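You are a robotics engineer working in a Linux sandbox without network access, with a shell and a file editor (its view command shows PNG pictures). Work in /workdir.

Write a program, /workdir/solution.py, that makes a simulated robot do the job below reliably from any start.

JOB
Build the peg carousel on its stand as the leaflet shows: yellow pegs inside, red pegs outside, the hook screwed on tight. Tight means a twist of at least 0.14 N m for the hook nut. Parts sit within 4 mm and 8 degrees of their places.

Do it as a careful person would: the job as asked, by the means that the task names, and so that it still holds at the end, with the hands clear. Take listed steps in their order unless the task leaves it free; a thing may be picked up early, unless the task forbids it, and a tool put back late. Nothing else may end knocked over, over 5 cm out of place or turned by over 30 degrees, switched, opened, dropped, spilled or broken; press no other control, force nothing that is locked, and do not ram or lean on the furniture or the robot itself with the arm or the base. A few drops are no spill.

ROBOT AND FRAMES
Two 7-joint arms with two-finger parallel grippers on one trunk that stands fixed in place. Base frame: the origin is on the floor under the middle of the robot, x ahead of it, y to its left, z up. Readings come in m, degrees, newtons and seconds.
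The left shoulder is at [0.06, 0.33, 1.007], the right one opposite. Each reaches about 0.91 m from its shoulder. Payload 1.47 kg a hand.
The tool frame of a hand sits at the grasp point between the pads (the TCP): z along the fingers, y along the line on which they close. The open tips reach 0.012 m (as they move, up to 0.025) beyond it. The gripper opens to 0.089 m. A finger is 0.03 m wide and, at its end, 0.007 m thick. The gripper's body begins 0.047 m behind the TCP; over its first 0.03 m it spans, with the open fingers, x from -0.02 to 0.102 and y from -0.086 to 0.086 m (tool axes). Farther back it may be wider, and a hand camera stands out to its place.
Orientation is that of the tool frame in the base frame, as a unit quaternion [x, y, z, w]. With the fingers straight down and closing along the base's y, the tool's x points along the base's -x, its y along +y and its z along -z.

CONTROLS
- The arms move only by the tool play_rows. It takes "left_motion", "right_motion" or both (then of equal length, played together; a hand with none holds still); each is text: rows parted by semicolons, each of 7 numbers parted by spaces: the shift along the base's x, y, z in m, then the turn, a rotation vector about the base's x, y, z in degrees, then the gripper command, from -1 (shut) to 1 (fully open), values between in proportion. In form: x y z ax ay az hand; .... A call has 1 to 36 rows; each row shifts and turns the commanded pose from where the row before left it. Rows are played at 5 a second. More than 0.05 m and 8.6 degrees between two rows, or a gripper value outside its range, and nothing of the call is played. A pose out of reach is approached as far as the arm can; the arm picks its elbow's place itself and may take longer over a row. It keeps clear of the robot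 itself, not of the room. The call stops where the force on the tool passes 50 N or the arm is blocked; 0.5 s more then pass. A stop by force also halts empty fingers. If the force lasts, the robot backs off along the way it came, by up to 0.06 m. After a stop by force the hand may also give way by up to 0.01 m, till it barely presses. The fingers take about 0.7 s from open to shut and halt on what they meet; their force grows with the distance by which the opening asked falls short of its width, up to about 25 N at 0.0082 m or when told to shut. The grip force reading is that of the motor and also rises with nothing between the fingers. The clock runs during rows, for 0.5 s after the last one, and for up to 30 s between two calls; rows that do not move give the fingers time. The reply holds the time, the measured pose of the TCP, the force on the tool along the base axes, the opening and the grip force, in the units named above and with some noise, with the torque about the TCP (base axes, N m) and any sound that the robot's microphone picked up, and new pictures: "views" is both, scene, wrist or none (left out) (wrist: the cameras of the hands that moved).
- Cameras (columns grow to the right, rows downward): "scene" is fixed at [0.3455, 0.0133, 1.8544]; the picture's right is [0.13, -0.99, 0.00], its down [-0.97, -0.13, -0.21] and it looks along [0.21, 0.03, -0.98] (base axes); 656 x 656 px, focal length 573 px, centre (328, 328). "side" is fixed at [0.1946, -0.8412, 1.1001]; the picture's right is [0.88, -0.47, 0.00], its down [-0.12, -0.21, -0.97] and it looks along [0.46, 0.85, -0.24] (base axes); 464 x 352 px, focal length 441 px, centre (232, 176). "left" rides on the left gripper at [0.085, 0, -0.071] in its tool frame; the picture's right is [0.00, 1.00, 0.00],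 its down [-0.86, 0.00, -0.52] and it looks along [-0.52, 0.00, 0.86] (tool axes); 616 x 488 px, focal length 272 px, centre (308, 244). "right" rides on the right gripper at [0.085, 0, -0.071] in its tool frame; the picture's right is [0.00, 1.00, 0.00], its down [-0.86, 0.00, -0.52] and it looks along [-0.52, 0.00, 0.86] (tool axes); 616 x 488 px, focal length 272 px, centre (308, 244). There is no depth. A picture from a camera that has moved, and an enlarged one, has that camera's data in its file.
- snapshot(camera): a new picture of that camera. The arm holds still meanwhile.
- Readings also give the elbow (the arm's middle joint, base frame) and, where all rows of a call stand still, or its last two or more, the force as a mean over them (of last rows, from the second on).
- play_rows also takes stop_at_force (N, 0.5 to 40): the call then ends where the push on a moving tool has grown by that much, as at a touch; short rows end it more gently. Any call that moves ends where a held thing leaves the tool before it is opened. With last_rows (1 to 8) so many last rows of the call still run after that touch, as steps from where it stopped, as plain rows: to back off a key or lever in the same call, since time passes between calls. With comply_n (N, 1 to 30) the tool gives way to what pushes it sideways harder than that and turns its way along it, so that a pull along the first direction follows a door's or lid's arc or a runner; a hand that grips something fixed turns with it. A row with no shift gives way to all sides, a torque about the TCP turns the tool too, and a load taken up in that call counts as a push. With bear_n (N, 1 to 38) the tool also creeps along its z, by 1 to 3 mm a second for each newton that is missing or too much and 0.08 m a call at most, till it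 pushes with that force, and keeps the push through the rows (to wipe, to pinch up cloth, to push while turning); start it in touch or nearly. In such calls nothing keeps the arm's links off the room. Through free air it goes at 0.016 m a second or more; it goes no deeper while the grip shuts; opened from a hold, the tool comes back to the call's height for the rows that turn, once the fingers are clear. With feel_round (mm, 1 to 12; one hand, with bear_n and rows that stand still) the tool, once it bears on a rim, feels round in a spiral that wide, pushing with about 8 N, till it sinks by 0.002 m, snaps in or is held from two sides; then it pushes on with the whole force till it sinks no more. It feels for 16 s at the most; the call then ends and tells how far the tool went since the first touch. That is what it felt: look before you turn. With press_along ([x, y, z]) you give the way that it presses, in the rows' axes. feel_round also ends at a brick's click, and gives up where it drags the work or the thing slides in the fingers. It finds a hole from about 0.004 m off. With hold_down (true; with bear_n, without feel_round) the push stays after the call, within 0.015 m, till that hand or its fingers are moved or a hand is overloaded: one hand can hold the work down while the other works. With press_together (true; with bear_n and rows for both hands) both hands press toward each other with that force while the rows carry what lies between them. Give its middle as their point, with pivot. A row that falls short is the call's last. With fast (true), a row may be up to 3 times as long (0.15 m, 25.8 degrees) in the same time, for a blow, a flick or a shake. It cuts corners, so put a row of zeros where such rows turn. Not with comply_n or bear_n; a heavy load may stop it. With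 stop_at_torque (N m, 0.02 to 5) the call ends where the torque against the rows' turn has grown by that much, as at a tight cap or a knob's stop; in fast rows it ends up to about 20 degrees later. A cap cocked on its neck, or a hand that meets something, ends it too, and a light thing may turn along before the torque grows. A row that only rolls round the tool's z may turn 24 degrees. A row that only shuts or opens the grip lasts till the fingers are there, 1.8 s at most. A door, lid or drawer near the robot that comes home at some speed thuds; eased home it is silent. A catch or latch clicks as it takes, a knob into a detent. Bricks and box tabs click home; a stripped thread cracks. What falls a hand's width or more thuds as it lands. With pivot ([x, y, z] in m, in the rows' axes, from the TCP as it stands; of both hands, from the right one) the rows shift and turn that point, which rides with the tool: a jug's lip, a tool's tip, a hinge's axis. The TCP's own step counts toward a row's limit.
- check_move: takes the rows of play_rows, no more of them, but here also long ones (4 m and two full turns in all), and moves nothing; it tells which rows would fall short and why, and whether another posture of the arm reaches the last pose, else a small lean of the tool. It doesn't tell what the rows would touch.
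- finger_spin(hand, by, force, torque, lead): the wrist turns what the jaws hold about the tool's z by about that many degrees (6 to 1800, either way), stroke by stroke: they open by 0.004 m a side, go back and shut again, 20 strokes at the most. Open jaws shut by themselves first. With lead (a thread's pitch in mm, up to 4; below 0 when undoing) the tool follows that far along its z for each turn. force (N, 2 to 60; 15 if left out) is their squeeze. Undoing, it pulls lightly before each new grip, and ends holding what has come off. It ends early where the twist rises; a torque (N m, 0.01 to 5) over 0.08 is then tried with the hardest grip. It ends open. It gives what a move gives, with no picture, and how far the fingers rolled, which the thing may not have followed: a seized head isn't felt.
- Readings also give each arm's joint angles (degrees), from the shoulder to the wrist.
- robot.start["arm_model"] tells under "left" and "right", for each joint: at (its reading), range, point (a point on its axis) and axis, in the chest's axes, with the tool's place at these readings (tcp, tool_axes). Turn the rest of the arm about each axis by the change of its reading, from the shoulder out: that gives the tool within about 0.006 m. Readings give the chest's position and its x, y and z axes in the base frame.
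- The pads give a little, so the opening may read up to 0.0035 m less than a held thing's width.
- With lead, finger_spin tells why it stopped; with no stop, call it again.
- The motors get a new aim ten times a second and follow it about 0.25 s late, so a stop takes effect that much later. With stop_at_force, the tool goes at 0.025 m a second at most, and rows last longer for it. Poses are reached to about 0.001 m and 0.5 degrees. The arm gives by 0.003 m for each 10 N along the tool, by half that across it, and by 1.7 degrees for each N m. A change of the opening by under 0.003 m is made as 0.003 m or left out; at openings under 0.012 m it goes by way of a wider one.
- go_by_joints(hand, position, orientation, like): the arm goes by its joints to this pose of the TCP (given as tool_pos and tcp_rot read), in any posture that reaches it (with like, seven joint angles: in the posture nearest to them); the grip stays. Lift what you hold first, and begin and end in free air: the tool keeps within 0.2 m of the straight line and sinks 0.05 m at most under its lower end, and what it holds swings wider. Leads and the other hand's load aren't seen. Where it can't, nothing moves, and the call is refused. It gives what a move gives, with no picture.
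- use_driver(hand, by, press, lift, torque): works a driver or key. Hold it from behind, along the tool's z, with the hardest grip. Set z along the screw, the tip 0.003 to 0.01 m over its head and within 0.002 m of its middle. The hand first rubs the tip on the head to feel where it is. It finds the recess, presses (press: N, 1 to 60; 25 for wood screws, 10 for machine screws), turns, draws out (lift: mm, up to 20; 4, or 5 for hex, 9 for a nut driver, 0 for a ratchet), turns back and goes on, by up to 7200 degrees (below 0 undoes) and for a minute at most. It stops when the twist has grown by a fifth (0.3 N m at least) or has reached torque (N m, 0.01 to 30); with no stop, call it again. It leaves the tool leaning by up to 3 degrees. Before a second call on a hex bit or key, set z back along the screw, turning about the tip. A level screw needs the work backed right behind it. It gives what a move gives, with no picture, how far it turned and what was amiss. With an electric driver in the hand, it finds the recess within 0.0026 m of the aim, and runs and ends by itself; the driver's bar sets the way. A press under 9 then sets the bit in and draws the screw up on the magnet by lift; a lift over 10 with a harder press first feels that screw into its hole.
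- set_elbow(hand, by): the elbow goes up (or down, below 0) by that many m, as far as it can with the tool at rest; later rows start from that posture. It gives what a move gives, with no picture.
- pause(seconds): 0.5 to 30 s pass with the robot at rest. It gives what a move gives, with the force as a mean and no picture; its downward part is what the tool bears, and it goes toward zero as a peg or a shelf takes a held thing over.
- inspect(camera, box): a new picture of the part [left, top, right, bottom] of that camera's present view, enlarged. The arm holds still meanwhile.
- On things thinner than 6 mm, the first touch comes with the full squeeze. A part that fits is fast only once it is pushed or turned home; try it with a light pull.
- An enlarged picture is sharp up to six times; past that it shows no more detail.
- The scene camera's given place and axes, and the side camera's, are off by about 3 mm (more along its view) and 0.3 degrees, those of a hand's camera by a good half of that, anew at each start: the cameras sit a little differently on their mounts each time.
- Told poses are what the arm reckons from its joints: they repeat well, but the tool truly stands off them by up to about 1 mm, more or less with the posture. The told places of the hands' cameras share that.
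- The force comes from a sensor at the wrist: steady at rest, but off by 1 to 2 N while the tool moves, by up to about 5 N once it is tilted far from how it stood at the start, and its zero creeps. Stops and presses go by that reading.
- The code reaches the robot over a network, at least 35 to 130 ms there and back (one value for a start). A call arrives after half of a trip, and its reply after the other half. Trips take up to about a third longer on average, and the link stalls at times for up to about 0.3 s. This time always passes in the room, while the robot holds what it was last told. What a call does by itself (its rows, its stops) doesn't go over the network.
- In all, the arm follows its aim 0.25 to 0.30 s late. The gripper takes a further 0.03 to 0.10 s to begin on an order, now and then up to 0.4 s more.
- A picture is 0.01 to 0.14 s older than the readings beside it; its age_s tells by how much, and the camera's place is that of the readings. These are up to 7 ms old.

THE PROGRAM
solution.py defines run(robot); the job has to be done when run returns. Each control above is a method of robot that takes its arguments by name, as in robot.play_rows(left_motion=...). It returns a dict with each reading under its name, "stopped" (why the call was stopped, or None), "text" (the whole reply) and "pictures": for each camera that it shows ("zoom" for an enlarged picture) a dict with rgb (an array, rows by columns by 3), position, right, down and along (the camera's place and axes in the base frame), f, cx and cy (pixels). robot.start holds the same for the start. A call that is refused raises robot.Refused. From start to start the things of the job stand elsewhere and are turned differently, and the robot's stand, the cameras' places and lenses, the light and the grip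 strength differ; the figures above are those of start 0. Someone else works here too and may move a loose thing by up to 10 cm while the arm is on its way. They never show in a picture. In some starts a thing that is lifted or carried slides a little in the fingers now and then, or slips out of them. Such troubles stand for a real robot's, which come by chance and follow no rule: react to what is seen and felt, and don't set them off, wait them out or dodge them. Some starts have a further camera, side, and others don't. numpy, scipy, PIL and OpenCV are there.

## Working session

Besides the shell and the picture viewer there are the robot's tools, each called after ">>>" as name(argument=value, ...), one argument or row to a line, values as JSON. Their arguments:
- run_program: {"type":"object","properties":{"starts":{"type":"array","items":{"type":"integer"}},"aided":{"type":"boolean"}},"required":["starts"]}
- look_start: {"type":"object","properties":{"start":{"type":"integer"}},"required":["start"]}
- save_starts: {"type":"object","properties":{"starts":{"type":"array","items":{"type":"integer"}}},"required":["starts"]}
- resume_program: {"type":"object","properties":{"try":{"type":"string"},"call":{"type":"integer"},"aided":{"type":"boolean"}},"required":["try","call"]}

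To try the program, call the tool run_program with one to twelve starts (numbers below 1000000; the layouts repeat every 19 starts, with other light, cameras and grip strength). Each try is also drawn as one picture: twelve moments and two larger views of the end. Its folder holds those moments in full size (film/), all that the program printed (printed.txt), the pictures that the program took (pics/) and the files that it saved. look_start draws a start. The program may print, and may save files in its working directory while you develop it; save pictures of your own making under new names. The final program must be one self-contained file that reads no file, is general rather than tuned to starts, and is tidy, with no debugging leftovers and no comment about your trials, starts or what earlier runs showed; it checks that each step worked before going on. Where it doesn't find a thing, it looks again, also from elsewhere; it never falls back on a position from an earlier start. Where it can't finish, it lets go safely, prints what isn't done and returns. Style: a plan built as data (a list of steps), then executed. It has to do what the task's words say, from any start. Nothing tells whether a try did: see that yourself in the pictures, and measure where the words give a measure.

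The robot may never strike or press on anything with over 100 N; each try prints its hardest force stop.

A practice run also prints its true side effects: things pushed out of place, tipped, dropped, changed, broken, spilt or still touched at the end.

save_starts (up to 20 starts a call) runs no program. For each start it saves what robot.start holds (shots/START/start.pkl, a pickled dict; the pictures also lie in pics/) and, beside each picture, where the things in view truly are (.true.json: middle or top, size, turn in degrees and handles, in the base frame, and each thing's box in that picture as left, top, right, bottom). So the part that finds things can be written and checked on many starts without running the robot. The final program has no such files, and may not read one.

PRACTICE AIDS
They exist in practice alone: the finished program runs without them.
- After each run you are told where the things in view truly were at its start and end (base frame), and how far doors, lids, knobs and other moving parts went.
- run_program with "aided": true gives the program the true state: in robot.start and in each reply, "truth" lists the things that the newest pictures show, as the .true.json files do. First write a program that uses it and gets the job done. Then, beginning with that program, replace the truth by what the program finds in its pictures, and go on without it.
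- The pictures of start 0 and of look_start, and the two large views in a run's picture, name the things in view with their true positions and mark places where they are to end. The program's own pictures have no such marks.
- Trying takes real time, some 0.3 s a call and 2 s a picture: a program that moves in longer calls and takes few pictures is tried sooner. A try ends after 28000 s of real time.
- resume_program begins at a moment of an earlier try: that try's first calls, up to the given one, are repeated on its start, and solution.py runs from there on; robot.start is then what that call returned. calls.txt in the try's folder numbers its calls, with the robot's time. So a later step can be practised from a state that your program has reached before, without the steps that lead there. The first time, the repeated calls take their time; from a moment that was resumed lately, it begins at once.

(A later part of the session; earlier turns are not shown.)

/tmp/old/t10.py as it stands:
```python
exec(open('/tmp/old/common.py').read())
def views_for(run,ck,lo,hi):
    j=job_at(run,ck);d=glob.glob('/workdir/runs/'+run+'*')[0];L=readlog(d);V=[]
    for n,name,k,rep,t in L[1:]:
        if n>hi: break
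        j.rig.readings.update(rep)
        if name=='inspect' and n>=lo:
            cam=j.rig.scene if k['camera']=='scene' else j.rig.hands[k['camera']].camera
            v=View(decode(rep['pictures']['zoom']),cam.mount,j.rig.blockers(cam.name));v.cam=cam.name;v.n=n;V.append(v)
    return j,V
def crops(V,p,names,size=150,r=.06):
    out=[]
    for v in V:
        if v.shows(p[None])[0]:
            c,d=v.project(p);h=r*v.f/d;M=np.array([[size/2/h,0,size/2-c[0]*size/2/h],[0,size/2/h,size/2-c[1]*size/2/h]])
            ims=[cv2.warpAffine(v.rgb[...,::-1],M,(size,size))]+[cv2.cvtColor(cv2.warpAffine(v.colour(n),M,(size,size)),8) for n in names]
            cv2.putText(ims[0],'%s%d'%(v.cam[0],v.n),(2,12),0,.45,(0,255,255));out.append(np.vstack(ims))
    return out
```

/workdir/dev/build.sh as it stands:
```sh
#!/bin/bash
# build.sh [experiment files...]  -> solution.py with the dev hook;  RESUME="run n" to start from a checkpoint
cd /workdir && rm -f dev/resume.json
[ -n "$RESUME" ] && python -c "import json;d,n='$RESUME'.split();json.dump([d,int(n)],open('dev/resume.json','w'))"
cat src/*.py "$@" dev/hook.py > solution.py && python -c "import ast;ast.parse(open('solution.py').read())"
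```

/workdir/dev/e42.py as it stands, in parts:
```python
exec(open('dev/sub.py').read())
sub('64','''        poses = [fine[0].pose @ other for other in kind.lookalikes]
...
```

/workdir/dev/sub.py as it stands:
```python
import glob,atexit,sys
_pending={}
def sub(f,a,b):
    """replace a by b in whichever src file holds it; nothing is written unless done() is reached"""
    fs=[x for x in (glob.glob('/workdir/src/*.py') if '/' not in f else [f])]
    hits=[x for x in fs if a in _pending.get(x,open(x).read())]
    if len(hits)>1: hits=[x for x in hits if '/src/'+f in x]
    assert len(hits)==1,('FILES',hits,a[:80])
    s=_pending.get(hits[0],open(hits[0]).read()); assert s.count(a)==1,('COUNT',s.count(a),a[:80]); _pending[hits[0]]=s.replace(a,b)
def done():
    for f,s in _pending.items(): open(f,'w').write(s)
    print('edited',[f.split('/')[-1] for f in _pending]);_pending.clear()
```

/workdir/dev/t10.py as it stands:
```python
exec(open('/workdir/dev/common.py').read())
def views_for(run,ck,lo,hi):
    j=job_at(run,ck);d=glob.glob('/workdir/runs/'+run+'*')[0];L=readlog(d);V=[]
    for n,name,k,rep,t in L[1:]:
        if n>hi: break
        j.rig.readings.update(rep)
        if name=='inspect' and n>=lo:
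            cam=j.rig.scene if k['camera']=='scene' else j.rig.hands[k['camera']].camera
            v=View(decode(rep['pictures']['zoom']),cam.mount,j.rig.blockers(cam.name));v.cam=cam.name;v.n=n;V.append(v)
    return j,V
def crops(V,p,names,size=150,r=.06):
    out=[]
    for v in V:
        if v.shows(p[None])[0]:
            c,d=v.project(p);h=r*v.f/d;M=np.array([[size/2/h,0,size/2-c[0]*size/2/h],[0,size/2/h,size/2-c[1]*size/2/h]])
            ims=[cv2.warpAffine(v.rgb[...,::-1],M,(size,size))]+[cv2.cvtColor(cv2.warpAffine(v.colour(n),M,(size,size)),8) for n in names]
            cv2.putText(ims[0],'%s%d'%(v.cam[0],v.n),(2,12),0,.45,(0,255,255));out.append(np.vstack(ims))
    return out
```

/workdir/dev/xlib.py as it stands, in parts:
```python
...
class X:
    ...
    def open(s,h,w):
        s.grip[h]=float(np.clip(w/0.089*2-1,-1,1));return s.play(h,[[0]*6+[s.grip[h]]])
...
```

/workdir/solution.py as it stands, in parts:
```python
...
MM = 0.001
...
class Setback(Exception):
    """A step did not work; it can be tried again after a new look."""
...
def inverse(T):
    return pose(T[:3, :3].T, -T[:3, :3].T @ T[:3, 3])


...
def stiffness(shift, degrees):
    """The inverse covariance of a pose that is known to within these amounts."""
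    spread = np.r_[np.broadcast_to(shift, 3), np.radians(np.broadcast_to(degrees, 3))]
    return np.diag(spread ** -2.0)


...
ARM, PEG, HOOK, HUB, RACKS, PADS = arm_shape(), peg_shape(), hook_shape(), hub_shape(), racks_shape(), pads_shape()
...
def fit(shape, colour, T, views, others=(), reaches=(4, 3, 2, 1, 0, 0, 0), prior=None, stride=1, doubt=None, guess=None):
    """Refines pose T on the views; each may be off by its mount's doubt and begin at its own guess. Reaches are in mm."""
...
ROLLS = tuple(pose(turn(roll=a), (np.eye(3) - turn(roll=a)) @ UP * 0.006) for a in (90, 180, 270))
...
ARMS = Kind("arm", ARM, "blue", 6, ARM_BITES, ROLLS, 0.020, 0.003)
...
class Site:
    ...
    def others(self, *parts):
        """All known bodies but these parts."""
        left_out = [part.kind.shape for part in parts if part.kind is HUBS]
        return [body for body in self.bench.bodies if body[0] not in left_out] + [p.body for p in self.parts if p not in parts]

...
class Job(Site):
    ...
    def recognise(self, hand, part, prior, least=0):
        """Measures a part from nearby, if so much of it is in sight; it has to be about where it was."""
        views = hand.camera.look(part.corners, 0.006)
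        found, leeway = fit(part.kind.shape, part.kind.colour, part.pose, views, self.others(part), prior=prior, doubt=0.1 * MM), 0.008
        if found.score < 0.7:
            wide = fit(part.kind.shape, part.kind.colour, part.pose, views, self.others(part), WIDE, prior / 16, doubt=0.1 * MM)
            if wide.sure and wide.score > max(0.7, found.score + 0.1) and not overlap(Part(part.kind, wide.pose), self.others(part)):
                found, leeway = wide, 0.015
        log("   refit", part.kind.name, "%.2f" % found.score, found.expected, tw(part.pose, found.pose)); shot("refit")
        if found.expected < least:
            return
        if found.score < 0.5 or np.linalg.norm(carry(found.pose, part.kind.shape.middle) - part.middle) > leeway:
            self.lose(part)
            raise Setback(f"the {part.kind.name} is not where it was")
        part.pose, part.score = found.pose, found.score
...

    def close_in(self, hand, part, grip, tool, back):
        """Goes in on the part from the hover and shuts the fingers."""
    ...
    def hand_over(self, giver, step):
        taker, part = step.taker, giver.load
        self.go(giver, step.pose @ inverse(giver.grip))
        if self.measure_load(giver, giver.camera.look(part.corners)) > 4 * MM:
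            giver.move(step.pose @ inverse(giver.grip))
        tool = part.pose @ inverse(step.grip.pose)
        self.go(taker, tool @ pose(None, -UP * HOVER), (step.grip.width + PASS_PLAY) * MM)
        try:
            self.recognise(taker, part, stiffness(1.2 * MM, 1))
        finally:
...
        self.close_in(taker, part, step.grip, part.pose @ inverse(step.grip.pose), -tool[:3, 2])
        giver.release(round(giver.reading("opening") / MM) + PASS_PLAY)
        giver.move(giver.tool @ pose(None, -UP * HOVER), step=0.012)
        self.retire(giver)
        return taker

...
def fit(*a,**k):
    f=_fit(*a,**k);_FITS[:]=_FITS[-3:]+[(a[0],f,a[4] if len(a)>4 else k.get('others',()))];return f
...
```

```bash
cd /workdir && cat > dev/e43.py <<'E'
exec(open('dev/sub.py').read())
sub('80','''        part.pose, part.score = found.pose, found.score

    def close_in''','''        part.pose, part.score = found.pose, found.score
        for roll in ROLLS if part.kind is ARMS else ():
            rolled = fit(ARM, ARMS.colour, found.pose @ roll, views, self.others(part), prior=prior, doubt=0.1 * MM)
            if rolled.merit > found.merit + 0.08 * found.expected:
                part.pose = rolled.pose
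                raise Setback("the arm has another side up than it seemed")

    def close_in''')
sub('80','''        self.recognise(taker, part, stiffness(1.2 * MM, 1))
''','''        try:
            self.recognise(taker, part, stiffness(1.2 * MM, 1))
        finally:
            giver.grip = inverse(giver.tool) @ part.pose
''')
done()
E
python dev/e43.py && dev/build.sh && grep -c "def roll" solution.py && python dev/dry.py 039_start22 2>&1 | tail -n 22 | cut -c1-170
```

```text
edited ['80_job.py']
1
Traceback (most recent call last):
  File "/workdir/dev/dry.py", line 23, in <module>
    for g in j.groups: j.out.append('|');j.fill(g)
                                         ~~~~~~^^^
  File "/workdir/src/80_job.py", line 550, in fill
    self.survey()
    ~~~~~~~~~~~^^
  File "/workdir/src/70_site.py", line 198, in survey
    self.retire(hand)
    ~~~~~~~~~~~^^^^^^
  File "/workdir/src/70_site.py", line 60, in retire
    hand.travel(hand.rest, self.airspace(hand))
    ~~~~~~~~~~~^^^^^^^^^^^^^^^^^^^^^^^^^^^^^^^^
  File "/workdir/src/50_robot.py", line 192, in travel
    stopped = self.play(eased(path) + [goal], opening)
  File "/workdir/src/50_robot.py", line 97, in play
    stopped = self.rig.call("play_rows", **{f"{self.name}_motion": ";".join(rows[first:first + 36])}, **options)["stopped"]
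              ~~~~~~~~~~~~~^^^^^^^^^^^^^^^^^^^^^^^^^^^^^^^^^^^^^^^^^^^^^^^^^^^^^^^^^^^^^^^^^^^^^^^^^^^^^^^^^^^^^
  File "/workdir/src/50_robot.py", line 235, in call
    reply = getattr(self.robot, control)(**arguments)
            ~~~~~~~^^^^^^^^^^^^^^^^^^^^^
AttributeError: 'Fake' object has no attribute 'play_rows'
```

```bash
cd /workdir && sed -i 's/^    for g in j.groups: j.out.append/    j.survey=lambda:None\n    for g in j.groups: j.out.append/' dev/dry.py && (python dev/dry.py 039_start22 039_start24 2>&1 | tail -n 6 | cut -c1-900 > dev/o1.txt &) ; python dev/dry.py 039_start23 039_start33 2>&1 | tail -n 6 | cut -c1-900; sleep 15; cat dev/o1.txt
```

```text
    stopped = self.rig.call("play_rows", **{f"{self.name}_motion": ";".join(rows[first:first + 36])}, **options)["stopped"]
              ~~~~~~~~~~~~~^^^^^^^^^^^^^^^^^^^^^^^^^^^^^^^^^^^^^^^^^^^^^^^^^^^^^^^^^^^^^^^^^^^^^^^^^^^^^^^^^^^^^
  File "/workdir/src/50_robot.py", line 235, in call
    reply = getattr(self.robot, control)(**arguments)
            ~~~~~~~^^^^^^^^^^^^^^^^^^^^^
AttributeError: 'Fake' object has no attribute 'play_rows'
    stopped = self.rig.call("play_rows", **{f"{self.name}_motion": ";".join(rows[first:first + 36])}, **options)["stopped"]
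              ~~~~~~~~~~~~~^^^^^^^^^^^^^^^^^^^^^^^^^^^^^^^^^^^^^^^^^^^^^^^^^^^^^^^^^^^^^^^^^^^^^^^^^^^^^^^^^^^^^
  File "/workdir/src/50_robot.py", line 235, in call
    reply = getattr(self.robot, control)(**arguments)
            ~~~~~~~^^^^^^^^^^^^^^^^^^^^^
AttributeError: 'Fake' object has no attribute 'play_rows'
```

```bash
cd /workdir && cat dev/dry.py
```

```text
exec(open('/workdir/dev/t10.py').read())
class Dry(Job):
    def pick(s,hold):
        s.cur=hold.station.target;s.loose.remove(s.cur);s.note='%s%s%.0f'%(s.cur.kind.name[0],'/'*bool(hold.station.cant),hold.cost);s.first=hold;return hold.hand
    def hand_over(s,hand,step): s.note+='~';return step.taker
    def set_in(s,hand,hold):
        seat=hold.station.target;seat.part,seat.home=s.cur,True;s.cur.pose=raised(hold.station.pose,-seat.kind.slack);s.out.append(s.note+'>%.0f'%hold.cost)
        if seat.kind.shape is PEG:
            t=[(seat.part,carry(seat.pose,seat.kind.crown)),s.arm_end(s.arm_seats.index(seat.host)+3)];parts,pts=zip(*t)
            if not pressing_poses(s.hands,pts,s.clutter(*parts)): s.out.append('NOPRESS')
    def set_down(s,hand,hold): s.cur.pose=hold.station.pose;s.loose.append(s.cur);s.out.append('('+s.note+')')
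def dry(run):
    d=glob.glob('/workdir/runs/'+run)[0];cks=sorted(int(os.path.basename(f)[:-3]) for f in glob.glob(d+'/ck/*'))
    tags={c:pickle.load(open(d+'/ck/%d.pk'%c,'rb'))['tag'] for c in cks};s=[c for c in cks if tags[c]=='survey'][0]
    j,V=views_for(run,s,[c for c in cks if tags[c]=='bench'][0]+1,s)
    if any(map(j.lacking,KINDS)): j.search(V)
    j.__class__=Dry;j.out=[];j.setbacks=0;return j
if __name__=='__main__':
  for run in sys.argv[1:]:
    j=dry(run);t=time.time()
    try:
        j.make_room()
        for g in j.groups: j.out.append('|');j.fill(g)
    except Setback as e: j.out.append('FAIL %s'%e);pickle.dump([(p.kind.name,p.pose) for p in j.loose],open('/tmp/left_%s.pk'%run,'wb'))
    print(run,'%.0fs'%(time.time()-t),*j.out,flush=True)
```

```bash
cd /workdir && sed -i 's/^    def hand_over(s,hand,step).*/&\n    def survey(s): pass/' dev/dry.py && sed -i "s/s.out.append(s.note+'>%.0f'%hold.cost)/s.out.append(s.note+'>%.0f'%hold.cost+(hold.hand.name[0]+'%.0f'%hold.hand.chain.roll(hold.hand.chain.solve(hold.tool[None])[0][0]))*(seat.kind is HOOKS))/" dev/dry.py && (python dev/dry.py 039_start22 039_start24 2>&1 | tail -n 6 | cut -c1-900 > dev/o1.txt &) ; python dev/dry.py 039_start23 039_start33 2>&1 | tail -n 6 | cut -c1-900; sleep 20; cat dev/o1.txt
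```

```text
039_start23 204s (a0) (y1) (r1) | a0>1 a0>1 a1>2 | a2>5 a3>2 a1~>2 | h1~>1l-102 | y0>1 y0>0 y0>0 y1>2 y0>0 y0>0 | r1>2 r0>0 r0>0 r1>1 r0>0 r0>0
039_start33 130s (y1) (r1) | a0>1 a1>1 a1>1 | a3>2 a3>2 a1>7 | h0~>1l-102 | y0>1 y0>0 y0>1 y1>0 y0>0 y0>0 | r1>2 r1>1 r0>0 r2>3 r0>0 r3~>0
039_start22 256s (a0) | a0>1 a0>1 a0>1 | a0>3 a0>2 a1>2 | h0~>0r-127 | y0>0 y0>0 y0>0 y0>0 y1>0 y1>0 | r0>0 r0>0 r1>0 r0>1 r0>0 r0>0
039_start24 97s (a0) (h0) | a0>1 a1>1 a1>1 | a0>2 a1>6 a1>7 | h2~>1l-102 | y1>2 y0>1 y1>1 y1>1 y0>0 y1>0 | r1>2 r0>0 r0>0 r2>1 r0>0 r0>0
```

>>> run_program(
  starts=[22,100,101,102,103,104,105,106,107,108,109,110],
  aided=true,
)

```text
start 22: the program did not end by itself; ended at 71 s after 60 calls; force stops 0; side effects: none; picture: runs/040_start22/film.png
truly, at the start (base frame, m): carousel arm middle [0.68, 0.393, 0.756], turned 99.0 degrees; hanging peg middle [0.468, -0.37, 0.779], turned -113.0 degrees; hanging peg middle [0.563, -0.256, 0.779], turned -177.0 degrees; carousel arm middle [0.571, 0.444, 0.751], turned -85.0 degrees; hanging peg middle [0.458, 0.016, 0.779], turned 37.0 degrees; hanging peg middle [0.636, -0.304, 0.779], turned -155.0 degrees; carousel arm middle [0.465, 0.455, 0.756], turned -176.0 degrees; hanging peg middle [0.509, -0.394, 0.779], turned 155.0 degrees; hanging peg middle [0.63, -0.038, 0.779], turned 179.0 degrees; carousel arm middle [0.634, 0.287, 0.756], turned -92.0 degrees; hanging peg middle [0.409, -0.364, 0.779], turned -5.0 degrees; hanging peg middle [0.548, -0.365, 0.779], turned 19.0 degrees; carousel arm middle [0.45, 0.299, 0.756], turned 52.0 degrees; hanging peg middle [0.54, -0.048, 0.779], turned 96.0 degrees; hanging peg middle [0.627, -0.24, 0.779], turned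 -118.0 degrees; carousel arm middle [0.584, 0.14, 0.756], turned 3.0 degrees
truly, at the end (base frame, m): carousel arm middle [0.68, 0.393, 0.756], turned 99.0 degrees; hanging peg middle [0.468, -0.37, 0.779], turned -113.0 degrees; hanging peg middle [0.563, -0.256, 0.779], turned -177.0 degrees; carousel arm middle [0.571, 0.444, 0.751], turned -85.0 degrees; hanging peg middle [0.458, 0.016, 0.779], turned 37.0 degrees; hanging peg middle [0.636, -0.304, 0.779], turned -155.0 degrees; carousel arm middle [0.465, 0.455, 0.756], turned -176.0 degrees; hanging peg middle [0.509, -0.394, 0.779], turned 155.0 degrees; hanging peg middle [0.63, -0.038, 0.779], turned 179.0 degrees; carousel arm middle [0.634, 0.287, 0.756], turned -92.0 degrees; hanging peg middle [0.409, -0.364, 0.779], turned -5.0 degrees; hanging peg middle [0.548, -0.365, 0.779], turned 19.0 degrees; carousel arm middle [0.45, 0.299, 0.756], turned 52.0 degrees; hanging peg middle [0.54, -0.048, 0.779], turned 96.0 degrees; hanging peg middle [0.627, -0.24, 0.779], turned -118.0 degrees; carousel arm middle [0.584, 0.14, 0.756], turned 3.0 degrees

start 100: the program ran to its end; ended at 1785 s after 897 calls; force stops 0; side effects: none; picture: runs/040_start100/film.png
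truly, at the start (base frame, m): carousel arm middle [0.728, 0.439, 0.767], turned 176.0 degrees; hanging peg middle [0.785, -0.253, 0.779], turned 15.0 degrees; hanging peg middle [0.638, -0.356, 0.779], turned -40.0 degrees; carousel arm middle [0.591, 0.454, 0.751], turned -131.0 degrees; hanging peg middle [0.76, -0.146, 0.779], turned -58.0 degrees; hanging peg middle [0.771, -0.216, 0.779], turned -156.0 degrees; carousel arm middle [0.675, 0.352, 0.768], turned 0.0 degrees; hanging peg middle [0.751, -0.305, 0.779], turned 117.0 degrees; hanging peg middle [0.536, 0.032, 0.779], turned 69.0 degrees; carousel arm middle [0.536, 0.312, 0.756], turned 128.0 degrees; hanging peg middle [0.528, -0.361, 0.779], turned 110.0 degrees; hanging peg middle [0.653, -0.256, 0.78], turned 1.0 degrees; carousel arm middle [0.675, 0.264, 0.768], turned 0.0 degrees; hanging peg middle [0.722, -0.076, 0.779], turned -153.0 degrees; hanging peg middle [0.525, -0.293, 0.779], turned 112.0 degrees; carousel arm middle [0.688, 0.172, 0.756], turned 106.0 degrees
truly, at the end (base frame, m): carousel arm middle [0.684, 0.115, 0.815], turned 86.0 degrees; hanging peg middle [0.684, 0.116, 0.811], turned 92.0 degrees; hanging peg middle [0.57, -0.014, 0.811], turned 25.0 degrees; carousel arm middle [0.677, -0.034, 0.815], turned -93.0 degrees; hanging peg middle [0.745, 0.001, 0.811], turned -34.0 degrees; hanging peg middle [0.576, 0.105, 0.811], turned 146.0 degrees; carousel arm middle [0.744, 0.002, 0.815], turned -31.0 degrees; hanging peg middle [0.748, 0.074, 0.811], turned -156.0 degrees; hanging peg middle [0.785, -0.022, 0.811], turned 149.0 degrees; carousel arm middle [0.617, 0.08, 0.815], turned 148.0 degrees; hanging peg middle [0.615, 0.081, 0.811], turned -29.0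 degrees; hanging peg middle [0.674, -0.082, 0.811], turned -95.0 degrees; carousel arm middle [0.613, 0.007, 0.815], turned -154.0 degrees; hanging peg middle [0.676, -0.036, 0.811], turned -92.0 degrees; hanging peg middle [0.79, 0.094, 0.811], turned -154.0 degrees; carousel arm middle [0.746, 0.073, 0.815], turned 26.0 degrees
Setback: the yellow peg cannot be looked at from aside.
Setback: the yellow peg slipped out of the fingers.
Setback: the carousel does not sit level on its stand.
The carousel is built.
real 3783 s, cpu 199 s, calls 898

start 101: the program ran to its end; ended at 1467 s after 809 calls; force stops 0; side effects: none; picture: runs/040_start101/film.png
truly, at the start (base frame, m): carousel arm middle [0.625, 0.34, 0.768], turned 0.0 degrees; hanging peg middle [0.647, -0.46, 0.779], turned -24.0 degrees; hanging peg middle [0.733, -0.345, 0.779], turned 9.0 degrees; carousel arm middle [0.735, 0.209, 0.756], turned 101.0 degrees; hanging peg middle [0.495, -0.102, 0.779], turned -11.0 degrees; hanging peg middle [0.737, -0.302, 0.779], turned -159.0 degrees; carousel arm middle [0.538, 0.229, 0.77], turned -27.0 degrees; hanging peg middle [0.459, -0.345, 0.779], turned 99.0 degrees; hanging peg middle [0.737, -0.213, 0.779], turned 27.0 degrees; carousel arm middle [0.552, 0.285, 0.769], turned 1.0 degrees; hanging peg middle [0.469, -0.297, 0.779], turned 81.0 degrees; hanging peg middle [0.508, -0.47, 0.779], turned -118.0 degrees; carousel arm middle [0.625, 0.164, 0.768], turned 0.0 degrees; hanging peg middle [0.541, -0.213, 0.779], turned -20.0 degrees; hanging peg middle [0.735, -0.41, 0.779], turned -57.0 degrees; carousel arm middle [0.609, 0.075, 0.758], turned 53.0 degrees
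truly, at the end (base frame, m): carousel arm middle [0.693, -0.1, 0.815], turned -33.0 degrees; hanging peg middle [0.635, 0.017, 0.811], turned -95.0 degrees; hanging peg middle [0.733, -0.126, 0.811], turned -39.0 degrees; carousel arm middle [0.628, -0.134, 0.815], turned -92.0 degrees; hanging peg middle [0.698, -0.025, 0.811], turned 32.0 degrees; hanging peg middle [0.74, -0.005, 0.811], turned 22.0 degrees; carousel arm middle [0.564, -0.094, 0.815], turned -153.0 degrees; hanging peg middle [0.628, -0.136, 0.811], turned 83.0 degrees; hanging peg middle [0.637, 0.063, 0.811], turned 87.0 degrees; carousel arm middle [0.697, -0.026, 0.815], turned 26.0 degrees; hanging peg middle [0.566, -0.018, 0.811], turned 144.0 degrees; hanging peg middle [0.626, -0.182, 0.811], turned -94.0 degrees; carousel arm middle [0.568, -0.019, 0.815], turned 147.0 degrees; hanging peg middle [0.695, -0.101, 0.811], turned -33.0 degrees; hanging peg middle [0.527, 0.007, 0.811], turned -33.0 degrees; carousel arm middle [0.634, 0.015, 0.815], turned 87.0 degrees
The carousel is built.
real 3259 s, cpu 207 s, calls 810

start 102: the program ran to its end; ended at 1702 s after 869 calls; force stops 0; side effects: none; picture: runs/040_start102/film.png
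truly, at the start (base frame, m): carousel arm middle [0.625, 0.49, 0.768], turned 0.0 degrees; hanging peg middle [0.653, -0.311, 0.779], turned -26.0 degrees; hanging peg middle [0.451, -0.284, 0.779], turned 139.0 degrees; carousel arm middle [0.5, 0.456, 0.756], turned -95.0 degrees; hanging peg middle [0.654, -0.05, 0.779], turned 14.0 degrees; hanging peg middle [0.674, -0.188, 0.756], turned 4.0 degrees; carousel arm middle [0.741, 0.334, 0.756], turned -65.0 degrees; hanging peg middle [0.747, -0.23, 0.756], turned -81.0 degrees; hanging peg middle [0.674, 0.008, 0.779], turned -9.0 degrees; carousel arm middle [0.619, 0.411, 0.758], turned 91.0 degrees; hanging peg middle [0.728, -0.167, 0.779], turned -157.0 degrees; hanging peg middle [0.546, -0.167, 0.769], turned 119.0 degrees; carousel arm middle [0.625, 0.314, 0.768], turned 0.0 degrees; hanging peg middle [0.713, 0.066, 0.779], turned 104.0 degrees; hanging peg middle [0.68, -0.23, 0.757], turned -132.0 degrees; carousel arm middle [0.537, 0.207, 0.756], turned 109.0 degrees
truly, at the end (base frame, m): carousel arm middle [0.634, 0.165, 0.815], turned 87.0 degrees; hanging peg middle [0.565, 0.131, 0.811], turned 149.0 degrees; hanging peg middle [0.74, 0.144, 0.811], turned -150.0 degrees; carousel arm middle [0.567, 0.13, 0.815], turned 148.0 degrees; hanging peg middle [0.698, 0.124, 0.811], turned -155.0 degrees; hanging peg middle [0.734, 0.024, 0.812], turned 148.0 degrees; carousel arm middle [0.697, 0.123, 0.815], turned 26.0 degrees; hanging peg middle [0.626, 0.014, 0.811], turned 91.0 degrees; hanging peg middle [0.527, 0.156, 0.811], turned -36.0 degrees; carousel arm middle [0.693, 0.05, 0.815], turned -33.0 degrees; hanging peg middle [0.634, 0.166, 0.811], turned -94.0 degrees; hanging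 peg middle [0.624, -0.032, 0.811], turned -94.0 degrees; carousel arm middle [0.564, 0.056, 0.815], turned -152.0 degrees; hanging peg middle [0.563, 0.055, 0.811], turned -153.0 degrees; hanging peg middle [0.636, 0.212, 0.811], turned 86.0 degrees; carousel arm middle [0.626, 0.016, 0.815], turned -93.0 degrees
The carousel is built.
real 3593 s, cpu 229 s, calls 870

start 103: the program ran to its end; ended at 1281 s after 708 calls; force stops 0; side effects: none; picture: runs/040_start103/film.png
truly, at the start (base frame, m): carousel arm middle [0.574, 0.352, 0.778], turned -28.0 degrees; hanging peg middle [0.467, -0.304, 0.779], turned -83.0 degrees; hanging peg middle [0.668, -0.33, 0.779], turned 95.0 degrees; carousel arm middle [0.722, 0.325, 0.756], turned 162.0 degrees; hanging peg middle [0.473, -0.175, 0.779], turned 167.0 degrees; hanging peg middle [0.712, -0.243, 0.779], turned -99.0 degrees; carousel arm middle [0.496, 0.329, 0.756], turned -90.0 degrees; hanging peg middle [0.676, -0.417, 0.779], turned 165.0 degrees; hanging peg middle [0.611, -0.184, 0.779], turned -33.0 degrees; carousel arm middle [0.625, 0.258, 0.768], turned 0.0 degrees; hanging peg middle [0.465, -0.228, 0.779], turned 30.0 degrees; hanging peg middle [0.503, -0.422, 0.779], turned 28.0 degrees; carousel arm middle [0.506, 0.22, 0.756], turned -173.0 degrees; hanging peg middle [0.709, -0.053, 0.779], turned 50.0 degrees; hanging peg middle [0.71, -0.306, 0.779], turned 37.0 degrees; carousel arm middle [0.605, 0.127, 0.756], turned -114.0 degrees
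truly, at the end (base frame, m): carousel arm middle [0.635, 0.065, 0.815], turned 87.0 degrees; hanging peg middle [0.567, 0.032, 0.811], turned 148.0 degrees; hanging peg middle [0.637, 0.112, 0.811], turned -93.0 degrees; carousel arm middle [0.697, 0.023, 0.815], turned 26.0 degrees; hanging peg middle [0.562, -0.044, 0.811], turned 26.0 degrees; hanging peg middle [0.521, -0.065, 0.811], turned 27.0 degrees; carousel arm middle [0.568, 0.031, 0.815], turned 147.0 degrees; hanging peg middle [0.624, -0.086, 0.811], turned 85.0 degrees; hanging peg middle [0.74, 0.043, 0.811], turned 31.0 degrees; carousel arm middle [0.564, -0.043, 0.815], turned -153.0 degrees; hanging peg middle [0.699, 0.023, 0.811], turned 27.0 degrees; hanging peg middle [0.73, -0.079, 0.811], turned -36.0 degrees; carousel arm middle [0.624, -0.084, 0.815], turned -94.0 degrees; hanging peg middle [0.693, -0.053, 0.811], turned -35.0 degrees; hanging peg middle [0.527, 0.057, 0.811], turned 147.0 degrees; carousel arm middle [0.691, -0.052, 0.815], turned -35.0 degrees
The carousel is built.
real 3009 s, cpu 169 s, calls 709

start 104: the program ran to its end; ended at 1252 s after 695 calls; force stops 0; side effects: none; picture: runs/040_start104/film.png
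truly, at the start (base frame, m): carousel arm middle [0.597, 0.335, 0.77], turned 135.0 degrees; hanging peg middle [0.741, -0.277, 0.779], turned 14.0 degrees; hanging peg middle [0.733, -0.229, 0.779], turned -30.0 degrees; carousel arm middle [0.731, 0.346, 0.754], turned -1.0 degrees; hanging peg middle [0.666, -0.126, 0.779], turned -102.0 degrees; hanging peg middle [0.678, -0.44, 0.779], turned -94.0 degrees; carousel arm middle [0.499, 0.282, 0.756], turned 120.0 degrees; hanging peg middle [0.488, -0.36, 0.779], turned 47.0 degrees; hanging peg middle [0.614, -0.132, 0.779], turned 42.0 degrees; carousel arm middle [0.625, 0.258, 0.768], turned 0.0 degrees; hanging peg middle [0.479, -0.247, 0.779], turned 134.0 degrees; hanging peg middle [0.449, -0.301, 0.779], turned 31.0 degrees; carousel arm middle [0.625, 0.214, 0.768], turned 0.0 degrees; hanging peg middle [0.702, -0.17, 0.779], turned 35.0 degrees; hanging peg middle [0.681, -0.36, 0.779], turned 76.0 degrees; carousel arm middle [0.557, 0.142, 0.756], turned 133.0 degrees
truly, at the end (base frame, m): carousel arm middle [0.564, -0.044, 0.815], turned -153.0 degrees; hanging peg middle [0.698, 0.024, 0.811], turned 26.0 degrees; hanging peg middle [0.521, -0.066, 0.811], turned 30.0 degrees; carousel arm middle [0.627, -0.085, 0.815], turned -93.0 degrees; hanging peg middle [0.633, 0.066, 0.811], turned 89.0 degrees; hanging peg middle [0.624, -0.133, 0.811], turned -91.0 degrees; carousel arm middle [0.696, 0.024, 0.815], turned 27.0 degrees; hanging peg middle [0.565, 0.029, 0.811], turned 150.0 degrees; hanging peg middle [0.739, 0.045, 0.811], turned -151.0 degrees; carousel arm middle [0.693, -0.05, 0.815], turned -32.0 degrees; hanging peg middle [0.627, -0.086, 0.811], turned 83.0 degrees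; hanging peg middle [0.525, 0.052, 0.811], turned 150.0 degrees; carousel arm middle [0.633, 0.064, 0.815], turned 88.0 degrees; hanging peg middle [0.695, -0.05, 0.811], turned -31.0 degrees; hanging peg middle [0.635, 0.112, 0.811], turned 87.0 degrees; carousel arm middle [0.566, 0.028, 0.815], turned 150.0 degrees
The carousel is built.
real 3002 s, cpu 171 s, calls 696

start 105: the program ran to its end; ended at 1325 s after 742 calls; force stops 0; side effects: none; picture: runs/040_start105/film.png
truly, at the start (base frame, m): carousel arm middle [0.608, 0.424, 0.752], turned 110.0 degrees; hanging peg middle [0.564, -0.354, 0.779], turned 88.0 degrees; hanging peg middle [0.57, -0.455, 0.77], turned -91.0 degrees; carousel arm middle [0.633, 0.295, 0.78], turned 172.0 degrees; hanging peg middle [0.659, 0.123, 0.779], turned 166.0 degrees; hanging peg middle [0.479, -0.295, 0.779], turned -79.0 degrees; carousel arm middle [0.5, 0.231, 0.756], turned 40.0 degrees; hanging peg middle [0.682, -0.43, 0.779], turned -162.0 degrees; hanging peg middle [0.517, 0.003, 0.779], turned 126.0 degrees; carousel arm middle [0.625, 0.258, 0.768], turned 0.0 degrees; hanging peg middle [0.454, -0.362, 0.779], turned 3.0 degrees; hanging peg middle [0.536, -0.403, 0.779], turned -140.0 degrees; carousel arm middle [0.625, 0.214, 0.768], turned 0.0 degrees; hanging peg middle [0.493, -0.161, 0.779], turned -3.0 degrees; hanging peg middle [0.729, -0.282, 0.779], turned -148.0 degrees; carousel arm middle [0.555, 0.108, 0.756], turned 97.0 degrees
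truly, at the end (base frame, m): carousel arm middle [0.625, -0.084, 0.815], turned -94.0 degrees; hanging peg middle [0.562, -0.044, 0.811], turned 28.0 degrees; hanging peg middle [0.636, 0.112, 0.811], turned -95.0 degrees; carousel arm middle [0.693, -0.051, 0.815], turned -33.0 degrees; hanging peg middle [0.566, 0.032, 0.811], turned -33.0 degrees; hanging peg middle [0.739, 0.045, 0.811], turned 31.0 degrees; carousel arm middle [0.697, 0.024, 0.815], turned 27.0 degrees; hanging peg middle [0.694, -0.051, 0.811], turned 148.0 degrees; hanging peg middle [0.521, -0.065, 0.811], turned 24.0 degrees; carousel arm middle [0.634, 0.064, 0.815], turned 88.0 degrees; hanging peg middle [0.634, 0.066, 0.811], turned -89.0 degrees; hanging peg middle [0.527, 0.057, 0.811], turned -33.0 degrees; carousel arm middle [0.564, -0.043, 0.815], turned -153.0 degrees; hanging peg middle [0.698, 0.024, 0.811], turned 26.0 degrees; hanging peg middle [0.732, -0.077, 0.811], turned 145.0 degrees; carousel arm middle [0.568, 0.031, 0.815], turned 147.0 degrees
Setback: the fingers have no room at the arm.
The carousel is built.
real 3088 s, cpu 177 s, calls 743

start 106: the program ran to its end; ended at 1323 s after 757 calls; force stops 0; side effects: none; picture: runs/040_start106/film.png
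truly, at the start (base frame, m): carousel arm middle [0.575, 0.44, 0.768], turned 0.0 degrees; hanging peg middle [0.419, -0.18, 0.779], turned 6.0 degrees; hanging peg middle [0.525, -0.354, 0.779], turned -43.0 degrees; carousel arm middle [0.475, 0.419, 0.756], turned -103.0 degrees; hanging peg middle [0.419, 0.138, 0.779], turned -9.0 degrees; hanging peg middle [0.464, -0.345, 0.779], turned 7.0 degrees; carousel arm middle [0.676, 0.314, 0.756], turned 85.0 degrees; hanging peg middle [0.673, -0.3, 0.779], turned 47.0 degrees; hanging peg middle [0.691, -0.125, 0.779], turned 156.0 degrees; carousel arm middle [0.575, 0.308, 0.768], turned 0.0 degrees; hanging peg middle [0.388, -0.24, 0.77], turned -78.0 degrees; hanging peg middle [0.593, -0.339, 0.779], turned 14.0 degrees; carousel arm middle [0.575, 0.264, 0.768], turned 0.0 degrees; hanging peg middle [0.558, -0.028, 0.779], turned -70.0 degrees; hanging peg middle [0.501, -0.259, 0.779], turned -180.0 degrees; carousel arm middle [0.585, 0.179, 0.756], turned -59.0 degrees
truly, at the end (base frame, m): carousel arm middle [0.642, -0.001, 0.815], turned -34.0 degrees; hanging peg middle [0.647, 0.075, 0.811], turned -153.0 degrees; hanging peg middle [0.475, 0.103, 0.811], turned 149.0 degrees; carousel arm middle [0.516, 0.078, 0.815], turned 150.0 degrees; hanging peg middle [0.513, 0.005, 0.811], turned -152.0 degrees; hanging peg middle [0.574, -0.082, 0.811], turned -94.0 degrees; carousel arm middle [0.646, 0.074, 0.815], turned 27.0 degrees; hanging peg middle [0.576, -0.036, 0.811], turned -99.0 degrees; hanging peg middle [0.584, 0.162, 0.811], turned -88.0 degrees; carousel arm middle [0.514, 0.006, 0.815], turned -152.0 degrees; hanging peg middle [0.644, -0.002, 0.811], turned -31.0 degrees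; hanging peg middle [0.472, -0.017, 0.811], turned 28.0 degrees; carousel arm middle [0.583, 0.115, 0.815], turned 88.0 degrees; hanging peg middle [0.583, 0.116, 0.811], turned -91.0 degrees; hanging peg middle [0.682, -0.028, 0.811], turned 151.0 degrees; carousel arm middle [0.576, -0.034, 0.815], turned -93.0 degrees
Setback: the fingers have no room at the arm.
The carousel is built.
real 3056 s, cpu 197 s, calls 758

start 107: the program ran to its end; ended at 1377 s after 760 calls; force stops 0; side effects: none; picture: runs/040_start107/film.png
truly, at the start (base frame, m): carousel arm middle [0.629, 0.482, 0.752], turned 75.0 degrees; hanging peg middle [0.617, -0.343, 0.779], turned 97.0 degrees; hanging peg middle [0.47, -0.376, 0.779], turned 145.0 degrees; carousel arm middle [0.575, 0.396, 0.768], turned 0.0 degrees; hanging peg middle [0.413, 0.01, 0.779], turned -27.0 degrees; hanging peg middle [0.528, -0.381, 0.779], turned -96.0 degrees; carousel arm middle [0.575, 0.352, 0.768], turned 0.0 degrees; hanging peg middle [0.663, -0.267, 0.779], turned -30.0 degrees; hanging peg middle [0.563, -0.07, 0.779], turned 144.0 degrees; carousel arm middle [0.665, 0.283, 0.756], turned -91.0 degrees; hanging peg middle [0.42, -0.338, 0.779], turned 71.0 degrees; hanging peg middle [0.492, -0.332, 0.779], turned -164.0 degrees; carousel arm middle [0.453, 0.369, 0.756], turned 58.0 degrees; hanging peg middle [0.553, -0.035, 0.779], turned -17.0 degrees; hanging peg middle [0.438, -0.193, 0.779], turned 94.0 degrees; carousel arm middle [0.517, 0.179, 0.756], turned 151.0 degrees
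truly, at the end (base frame, m): carousel arm middle [0.584, 0.114, 0.814], turned 87.0 degrees; hanging peg middle [0.576, -0.036, 0.811], turned 87.0 degrees; hanging peg middle [0.586, 0.162, 0.811], turned 89.0 degrees; carousel arm middle [0.514, 0.006, 0.814], turned -153.0 degrees; hanging peg middle [0.512, 0.005, 0.811], turned -154.0 degrees; hanging peg middle [0.574, -0.082, 0.81], turned -87.0 degrees; carousel arm middle [0.643, -0.001, 0.814], turned -33.0 degrees; hanging peg middle [0.516, 0.08, 0.811], turned 148.0 degrees; hanging peg middle [0.689, 0.095, 0.81], turned -156.0 degrees; carousel arm middle [0.647, 0.074, 0.814], turned 27.0 degrees; hanging peg middle [0.644, -0.001, 0.811], turned 147.0 degrees; hanging peg middle [0.683, -0.026, 0.81], turned 147.0 degrees; carousel arm middle [0.576, -0.035, 0.814], turned -93.0 degrees; hanging peg middle [0.584, 0.116, 0.811], turned -97.0 degrees; hanging peg middle [0.477, 0.105, 0.81], turned 147.0 degrees; carousel arm middle [0.517, 0.08, 0.814], turned 148.0 degrees
Setback: the hook is not where it was.
The carousel is built.
real 3212 s, cpu 217 s, calls 761

start 108: the program ran to its end; ended at 1334 s after 683 calls; force stops 0; side effects: none; picture: runs/040_start108/film.png
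truly, at the start (base frame, m): carousel arm middle [0.722, 0.384, 0.752], turned 31.0 degrees; hanging peg middle [0.507, -0.449, 0.779], turned 58.0 degrees; hanging peg middle [0.547, -0.441, 0.779], turned -164.0 degrees; carousel arm middle [0.675, 0.296, 0.768], turned 0.0 degrees; hanging peg middle [0.755, -0.066, 0.779], turned -84.0 degrees; hanging peg middle [0.762, -0.415, 0.779], turned 93.0 degrees; carousel arm middle [0.675, 0.252, 0.768], turned 0.0 degrees; hanging peg middle [0.741, -0.352, 0.779], turned -157.0 degrees; hanging peg middle [0.544, -0.029, 0.779], turned -38.0 degrees; carousel arm middle [0.79, 0.219, 0.756], turned 76.0 degrees; hanging peg middle [0.608, -0.495, 0.779], turned -139.0 degrees; hanging peg middle [0.52, -0.28, 0.779], turned -53.0 degrees; carousel arm middle [0.639, 0.152, 0.771], turned -140.0 degrees; hanging peg middle [0.714, -0.265, 0.779], turned -59.0 degrees; hanging peg middle [0.665, -0.433, 0.779], turned -119.0 degrees; carousel arm middle [0.618, 0.067, 0.756], turned 152.0 degrees
truly, at the end (base frame, m): carousel arm middle [0.742, -0.101, 0.815], turned -34.0 degrees; hanging peg middle [0.684, 0.016, 0.811], turned -88.0 degrees; hanging peg middle [0.577, 0.007, 0.811], turned -35.0 degrees; carousel arm middle [0.684, 0.015, 0.815], turned 87.0 degrees; hanging peg middle [0.612, -0.094, 0.811], turned -159.0 degrees; hanging peg middle [0.687, 0.062, 0.811], turned -93.0 degrees; carousel arm middle [0.617, -0.019, 0.815], turned 147.0 degrees; hanging peg middle [0.676, -0.136, 0.811], turned -94.0 degrees; hanging peg middle [0.57, -0.115, 0.811], turned -155.0 degrees; carousel arm middle [0.613, -0.093, 0.815], turned -153.0 degrees; hanging peg middle [0.743, -0.102, 0.811], turned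 -39.0 degrees; hanging peg middle [0.782, -0.127, 0.811], turned -37.0 degrees; carousel arm middle [0.676, -0.134, 0.815], turned -93.0 degrees; hanging peg middle [0.616, -0.018, 0.811], turned -34.0 degrees; hanging peg middle [0.789, -0.004, 0.811], turned -155.0 degrees; carousel arm middle [0.746, -0.026, 0.815], turned 27.0 degrees
The carousel is built.
real 3018 s, cpu 164 s, calls 684

start 109: the program ran to its end; ended at 1524 s after 812 calls; force stops 0; side effects: none; picture: runs/040_start109/film.png
truly, at the start (base frame, m): carousel arm middle [0.707, 0.478, 0.751], turned -156.0 degrees; hanging peg middle [0.772, -0.182, 0.779], turned 40.0 degrees; hanging peg middle [0.766, -0.237, 0.779], turned 66.0 degrees; carousel arm middle [0.675, 0.396, 0.768], turned 0.0 degrees; hanging peg middle [0.539, -0.155, 0.779], turned 9.0 degrees; hanging peg middle [0.62, -0.211, 0.774], turned 99.0 degrees; carousel arm middle [0.562, 0.274, 0.756], turned 84.0 degrees; hanging peg middle [0.727, -0.342, 0.779], turned -135.0 degrees; hanging peg middle [0.751, 0.073, 0.779], turned -143.0 degrees; carousel arm middle [0.542, 0.414, 0.756], turned 131.0 degrees; hanging peg middle [0.726, -0.253, 0.779], turned -55.0 degrees; hanging peg middle [0.541, -0.352, 0.779], turned -67.0 degrees; carousel arm middle [0.68, 0.33, 0.771], turned -6.0 degrees; hanging peg middle [0.676, -0.016, 0.779], turned -178.0 degrees; hanging peg middle [0.605, -0.338, 0.779], turned -49.0 degrees; carousel arm middle [0.61, 0.172, 0.756], turned -100.0 degrees
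truly, at the end (base frame, m): carousel arm middle [0.747, 0.073, 0.814], turned 26.0 degrees; hanging peg middle [0.615, 0.081, 0.811], turned -33.0 degrees; hanging peg middle [0.79, 0.094, 0.811], turned 27.0 degrees; carousel arm middle [0.742, 0.0, 0.814], turned -33.0 degrees; hanging peg middle [0.744, -0.001, 0.811], turned -34.0 degrees; hanging peg middle [0.673, -0.082, 0.811], turned 87.0 degrees; carousel arm middle [0.676, -0.034, 0.814], turned -93.0 degrees; hanging peg middle [0.612, 0.005, 0.811], turned -153.0 degrees; hanging peg middle [0.782, -0.027, 0.81], turned -34.0 degrees; carousel arm middle [0.617, 0.08, 0.814], turned 148.0 degrees; hanging peg middle [0.676, -0.036, 0.811], turned 87.0 degrees; hanging peg middle [0.687, 0.162, 0.81], turned -91.0 degrees; carousel arm middle [0.684, 0.115, 0.814], turned 87.0 degrees; hanging peg middle [0.684, 0.117, 0.811], turned -93.0 degrees; hanging peg middle [0.571, -0.016, 0.81], turned 25.0 degrees; carousel arm middle [0.614, 0.006, 0.814], turned -153.0 degrees
Setback: the fingers have no room at the arm.
Setback: the arm slipped out of the fingers.
The carousel is built.
real 3375 s, cpu 200 s, calls 813

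start 110: the program ran to its end; ended at 1347 s after 713 calls; force stops 0; side effects: none; picture: runs/040_start110/film.png
truly, at the start (base frame, m): carousel arm middle [0.62, 0.377, 0.752], turned 25.0 degrees; hanging peg middle [0.441, -0.384, 0.779], turned 0.0 degrees; hanging peg middle [0.409, -0.419, 0.779], turned 23.0 degrees; carousel arm middle [0.449, 0.226, 0.756], turned -135.0 degrees; hanging peg middle [0.458, -0.066, 0.779], turned 61.0 degrees; hanging peg middle [0.619, -0.343, 0.779], turned -95.0 degrees; carousel arm middle [0.669, 0.244, 0.756], turned -151.0 degrees; hanging peg middle [0.598, -0.464, 0.779], turned 105.0 degrees; hanging peg middle [0.677, -0.243, 0.779], turned 12.0 degrees; carousel arm middle [0.475, 0.363, 0.752], turned 105.0 degrees; hanging peg middle [0.417, -0.31, 0.779], turned -137.0 degrees; hanging peg middle [0.505, -0.436, 0.779], turned -31.0 degrees; carousel arm middle [0.575, 0.164, 0.768], turned 0.0 degrees; hanging peg middle [0.646, -0.077, 0.779], turned 179.0 degrees; hanging peg middle [0.632, -0.303, 0.779], turned -24.0 degrees; carousel arm middle [0.504, 0.046, 0.756], turned -112.0 degrees
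truly, at the end (base frame, m): carousel arm middle [0.513, -0.092, 0.815], turned -154.0 degrees; hanging peg middle [0.585, 0.016, 0.811], turned 88.0 degrees; hanging peg middle [0.571, -0.182, 0.811], turned -97.0 degrees; carousel arm middle [0.575, -0.134, 0.815], turned -94.0 degrees; hanging peg middle [0.649, -0.027, 0.811], turned -156.0 degrees; hanging peg middle [0.691, -0.007, 0.811], turned 26.0 degrees; carousel arm middle [0.647, -0.028, 0.815], turned 26.0 degrees; hanging peg middle [0.511, -0.093, 0.811], turned 30.0 degrees; hanging peg middle [0.681, -0.128, 0.811], turned 145.0 degrees; carousel arm middle [0.642, -0.102, 0.815], turned -34.0 degrees; hanging peg middle [0.643, -0.103, 0.811], turned 145.0 degrees; hanging peg middle [0.47, -0.113, 0.811], turned 30.0 degrees; carousel arm middle [0.585, 0.014, 0.815], turned 86.0 degrees; hanging peg middle [0.517, -0.018, 0.811], turned -33.0 degrees; hanging peg middle [0.588, 0.062, 0.811], turned -94.0 degrees; carousel arm middle [0.518, -0.019, 0.815], turned 147.0 degrees
The carousel is built.
real 3098 s, cpu 177 s, calls 714
```

```bash
cd /workdir && ls -la runs/040_start22; cat runs/040_start22/printed.txt; tail -n 5 runs/040_start22/diag.txt | cut -c1-200; tail -n 3 runs/040_start22/calls.txt | cut -c1-200; free -m; cat /sys/fs/cgroup/memory.max /sys/fs/cgroup/memory.peak /sys/fs/cgroup/memory.events 2>/dev/null; dmesg 2>/dev/null | tail -n 5; df -h /workdir | tail -n 1
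```

```text
total 10764
drwxr-xr-x  5 agent agent    4096 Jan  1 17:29 .
drwxr-xr-x 84 agent agent    4096 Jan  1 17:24 ..
-rw-r--r--  1 agent agent    1113 Jan  1  1970 calls.txt
drwxr-xr-x  2 agent agent    4096 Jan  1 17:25 ck
-rw-r--r--  1 agent agent     198 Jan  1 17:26 diag.txt
drwxr-xr-x  2 agent agent    4096 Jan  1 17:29 film
-rw-r--r--  1 agent agent 1162635 Jan  1  1970 film.png
-rw-r--r--  1 agent agent 9688265 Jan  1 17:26 log.pk
drwxr-xr-x  2 agent agent    4096 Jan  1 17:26 pics
-rw-r--r--  1 agent agent       0 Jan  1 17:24 printed.txt
-rw-r--r--  1 agent agent  138096 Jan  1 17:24 solution.py
[3 6] level
[19 30] bench [0.5801 0.0401 0.8185] [29.9  0.   0. ] [-0.0198  0.0003 -0.069 ]
[19 30] CK 18 bench
[30 36]    look around [0.561 0.31  0.75 ]
[45 52]    look around [ 0.56 -0.23  0.75]
58 70.4 s inspect
59 70.6 s inspect
60 70.7 s inspect
               total        used        free      shared  buff/cache   available
Mem:            3984         376        3563          13         292        3608
Swap:              0           0           0
/dev/vda        252G   11G   71G  14% /
```

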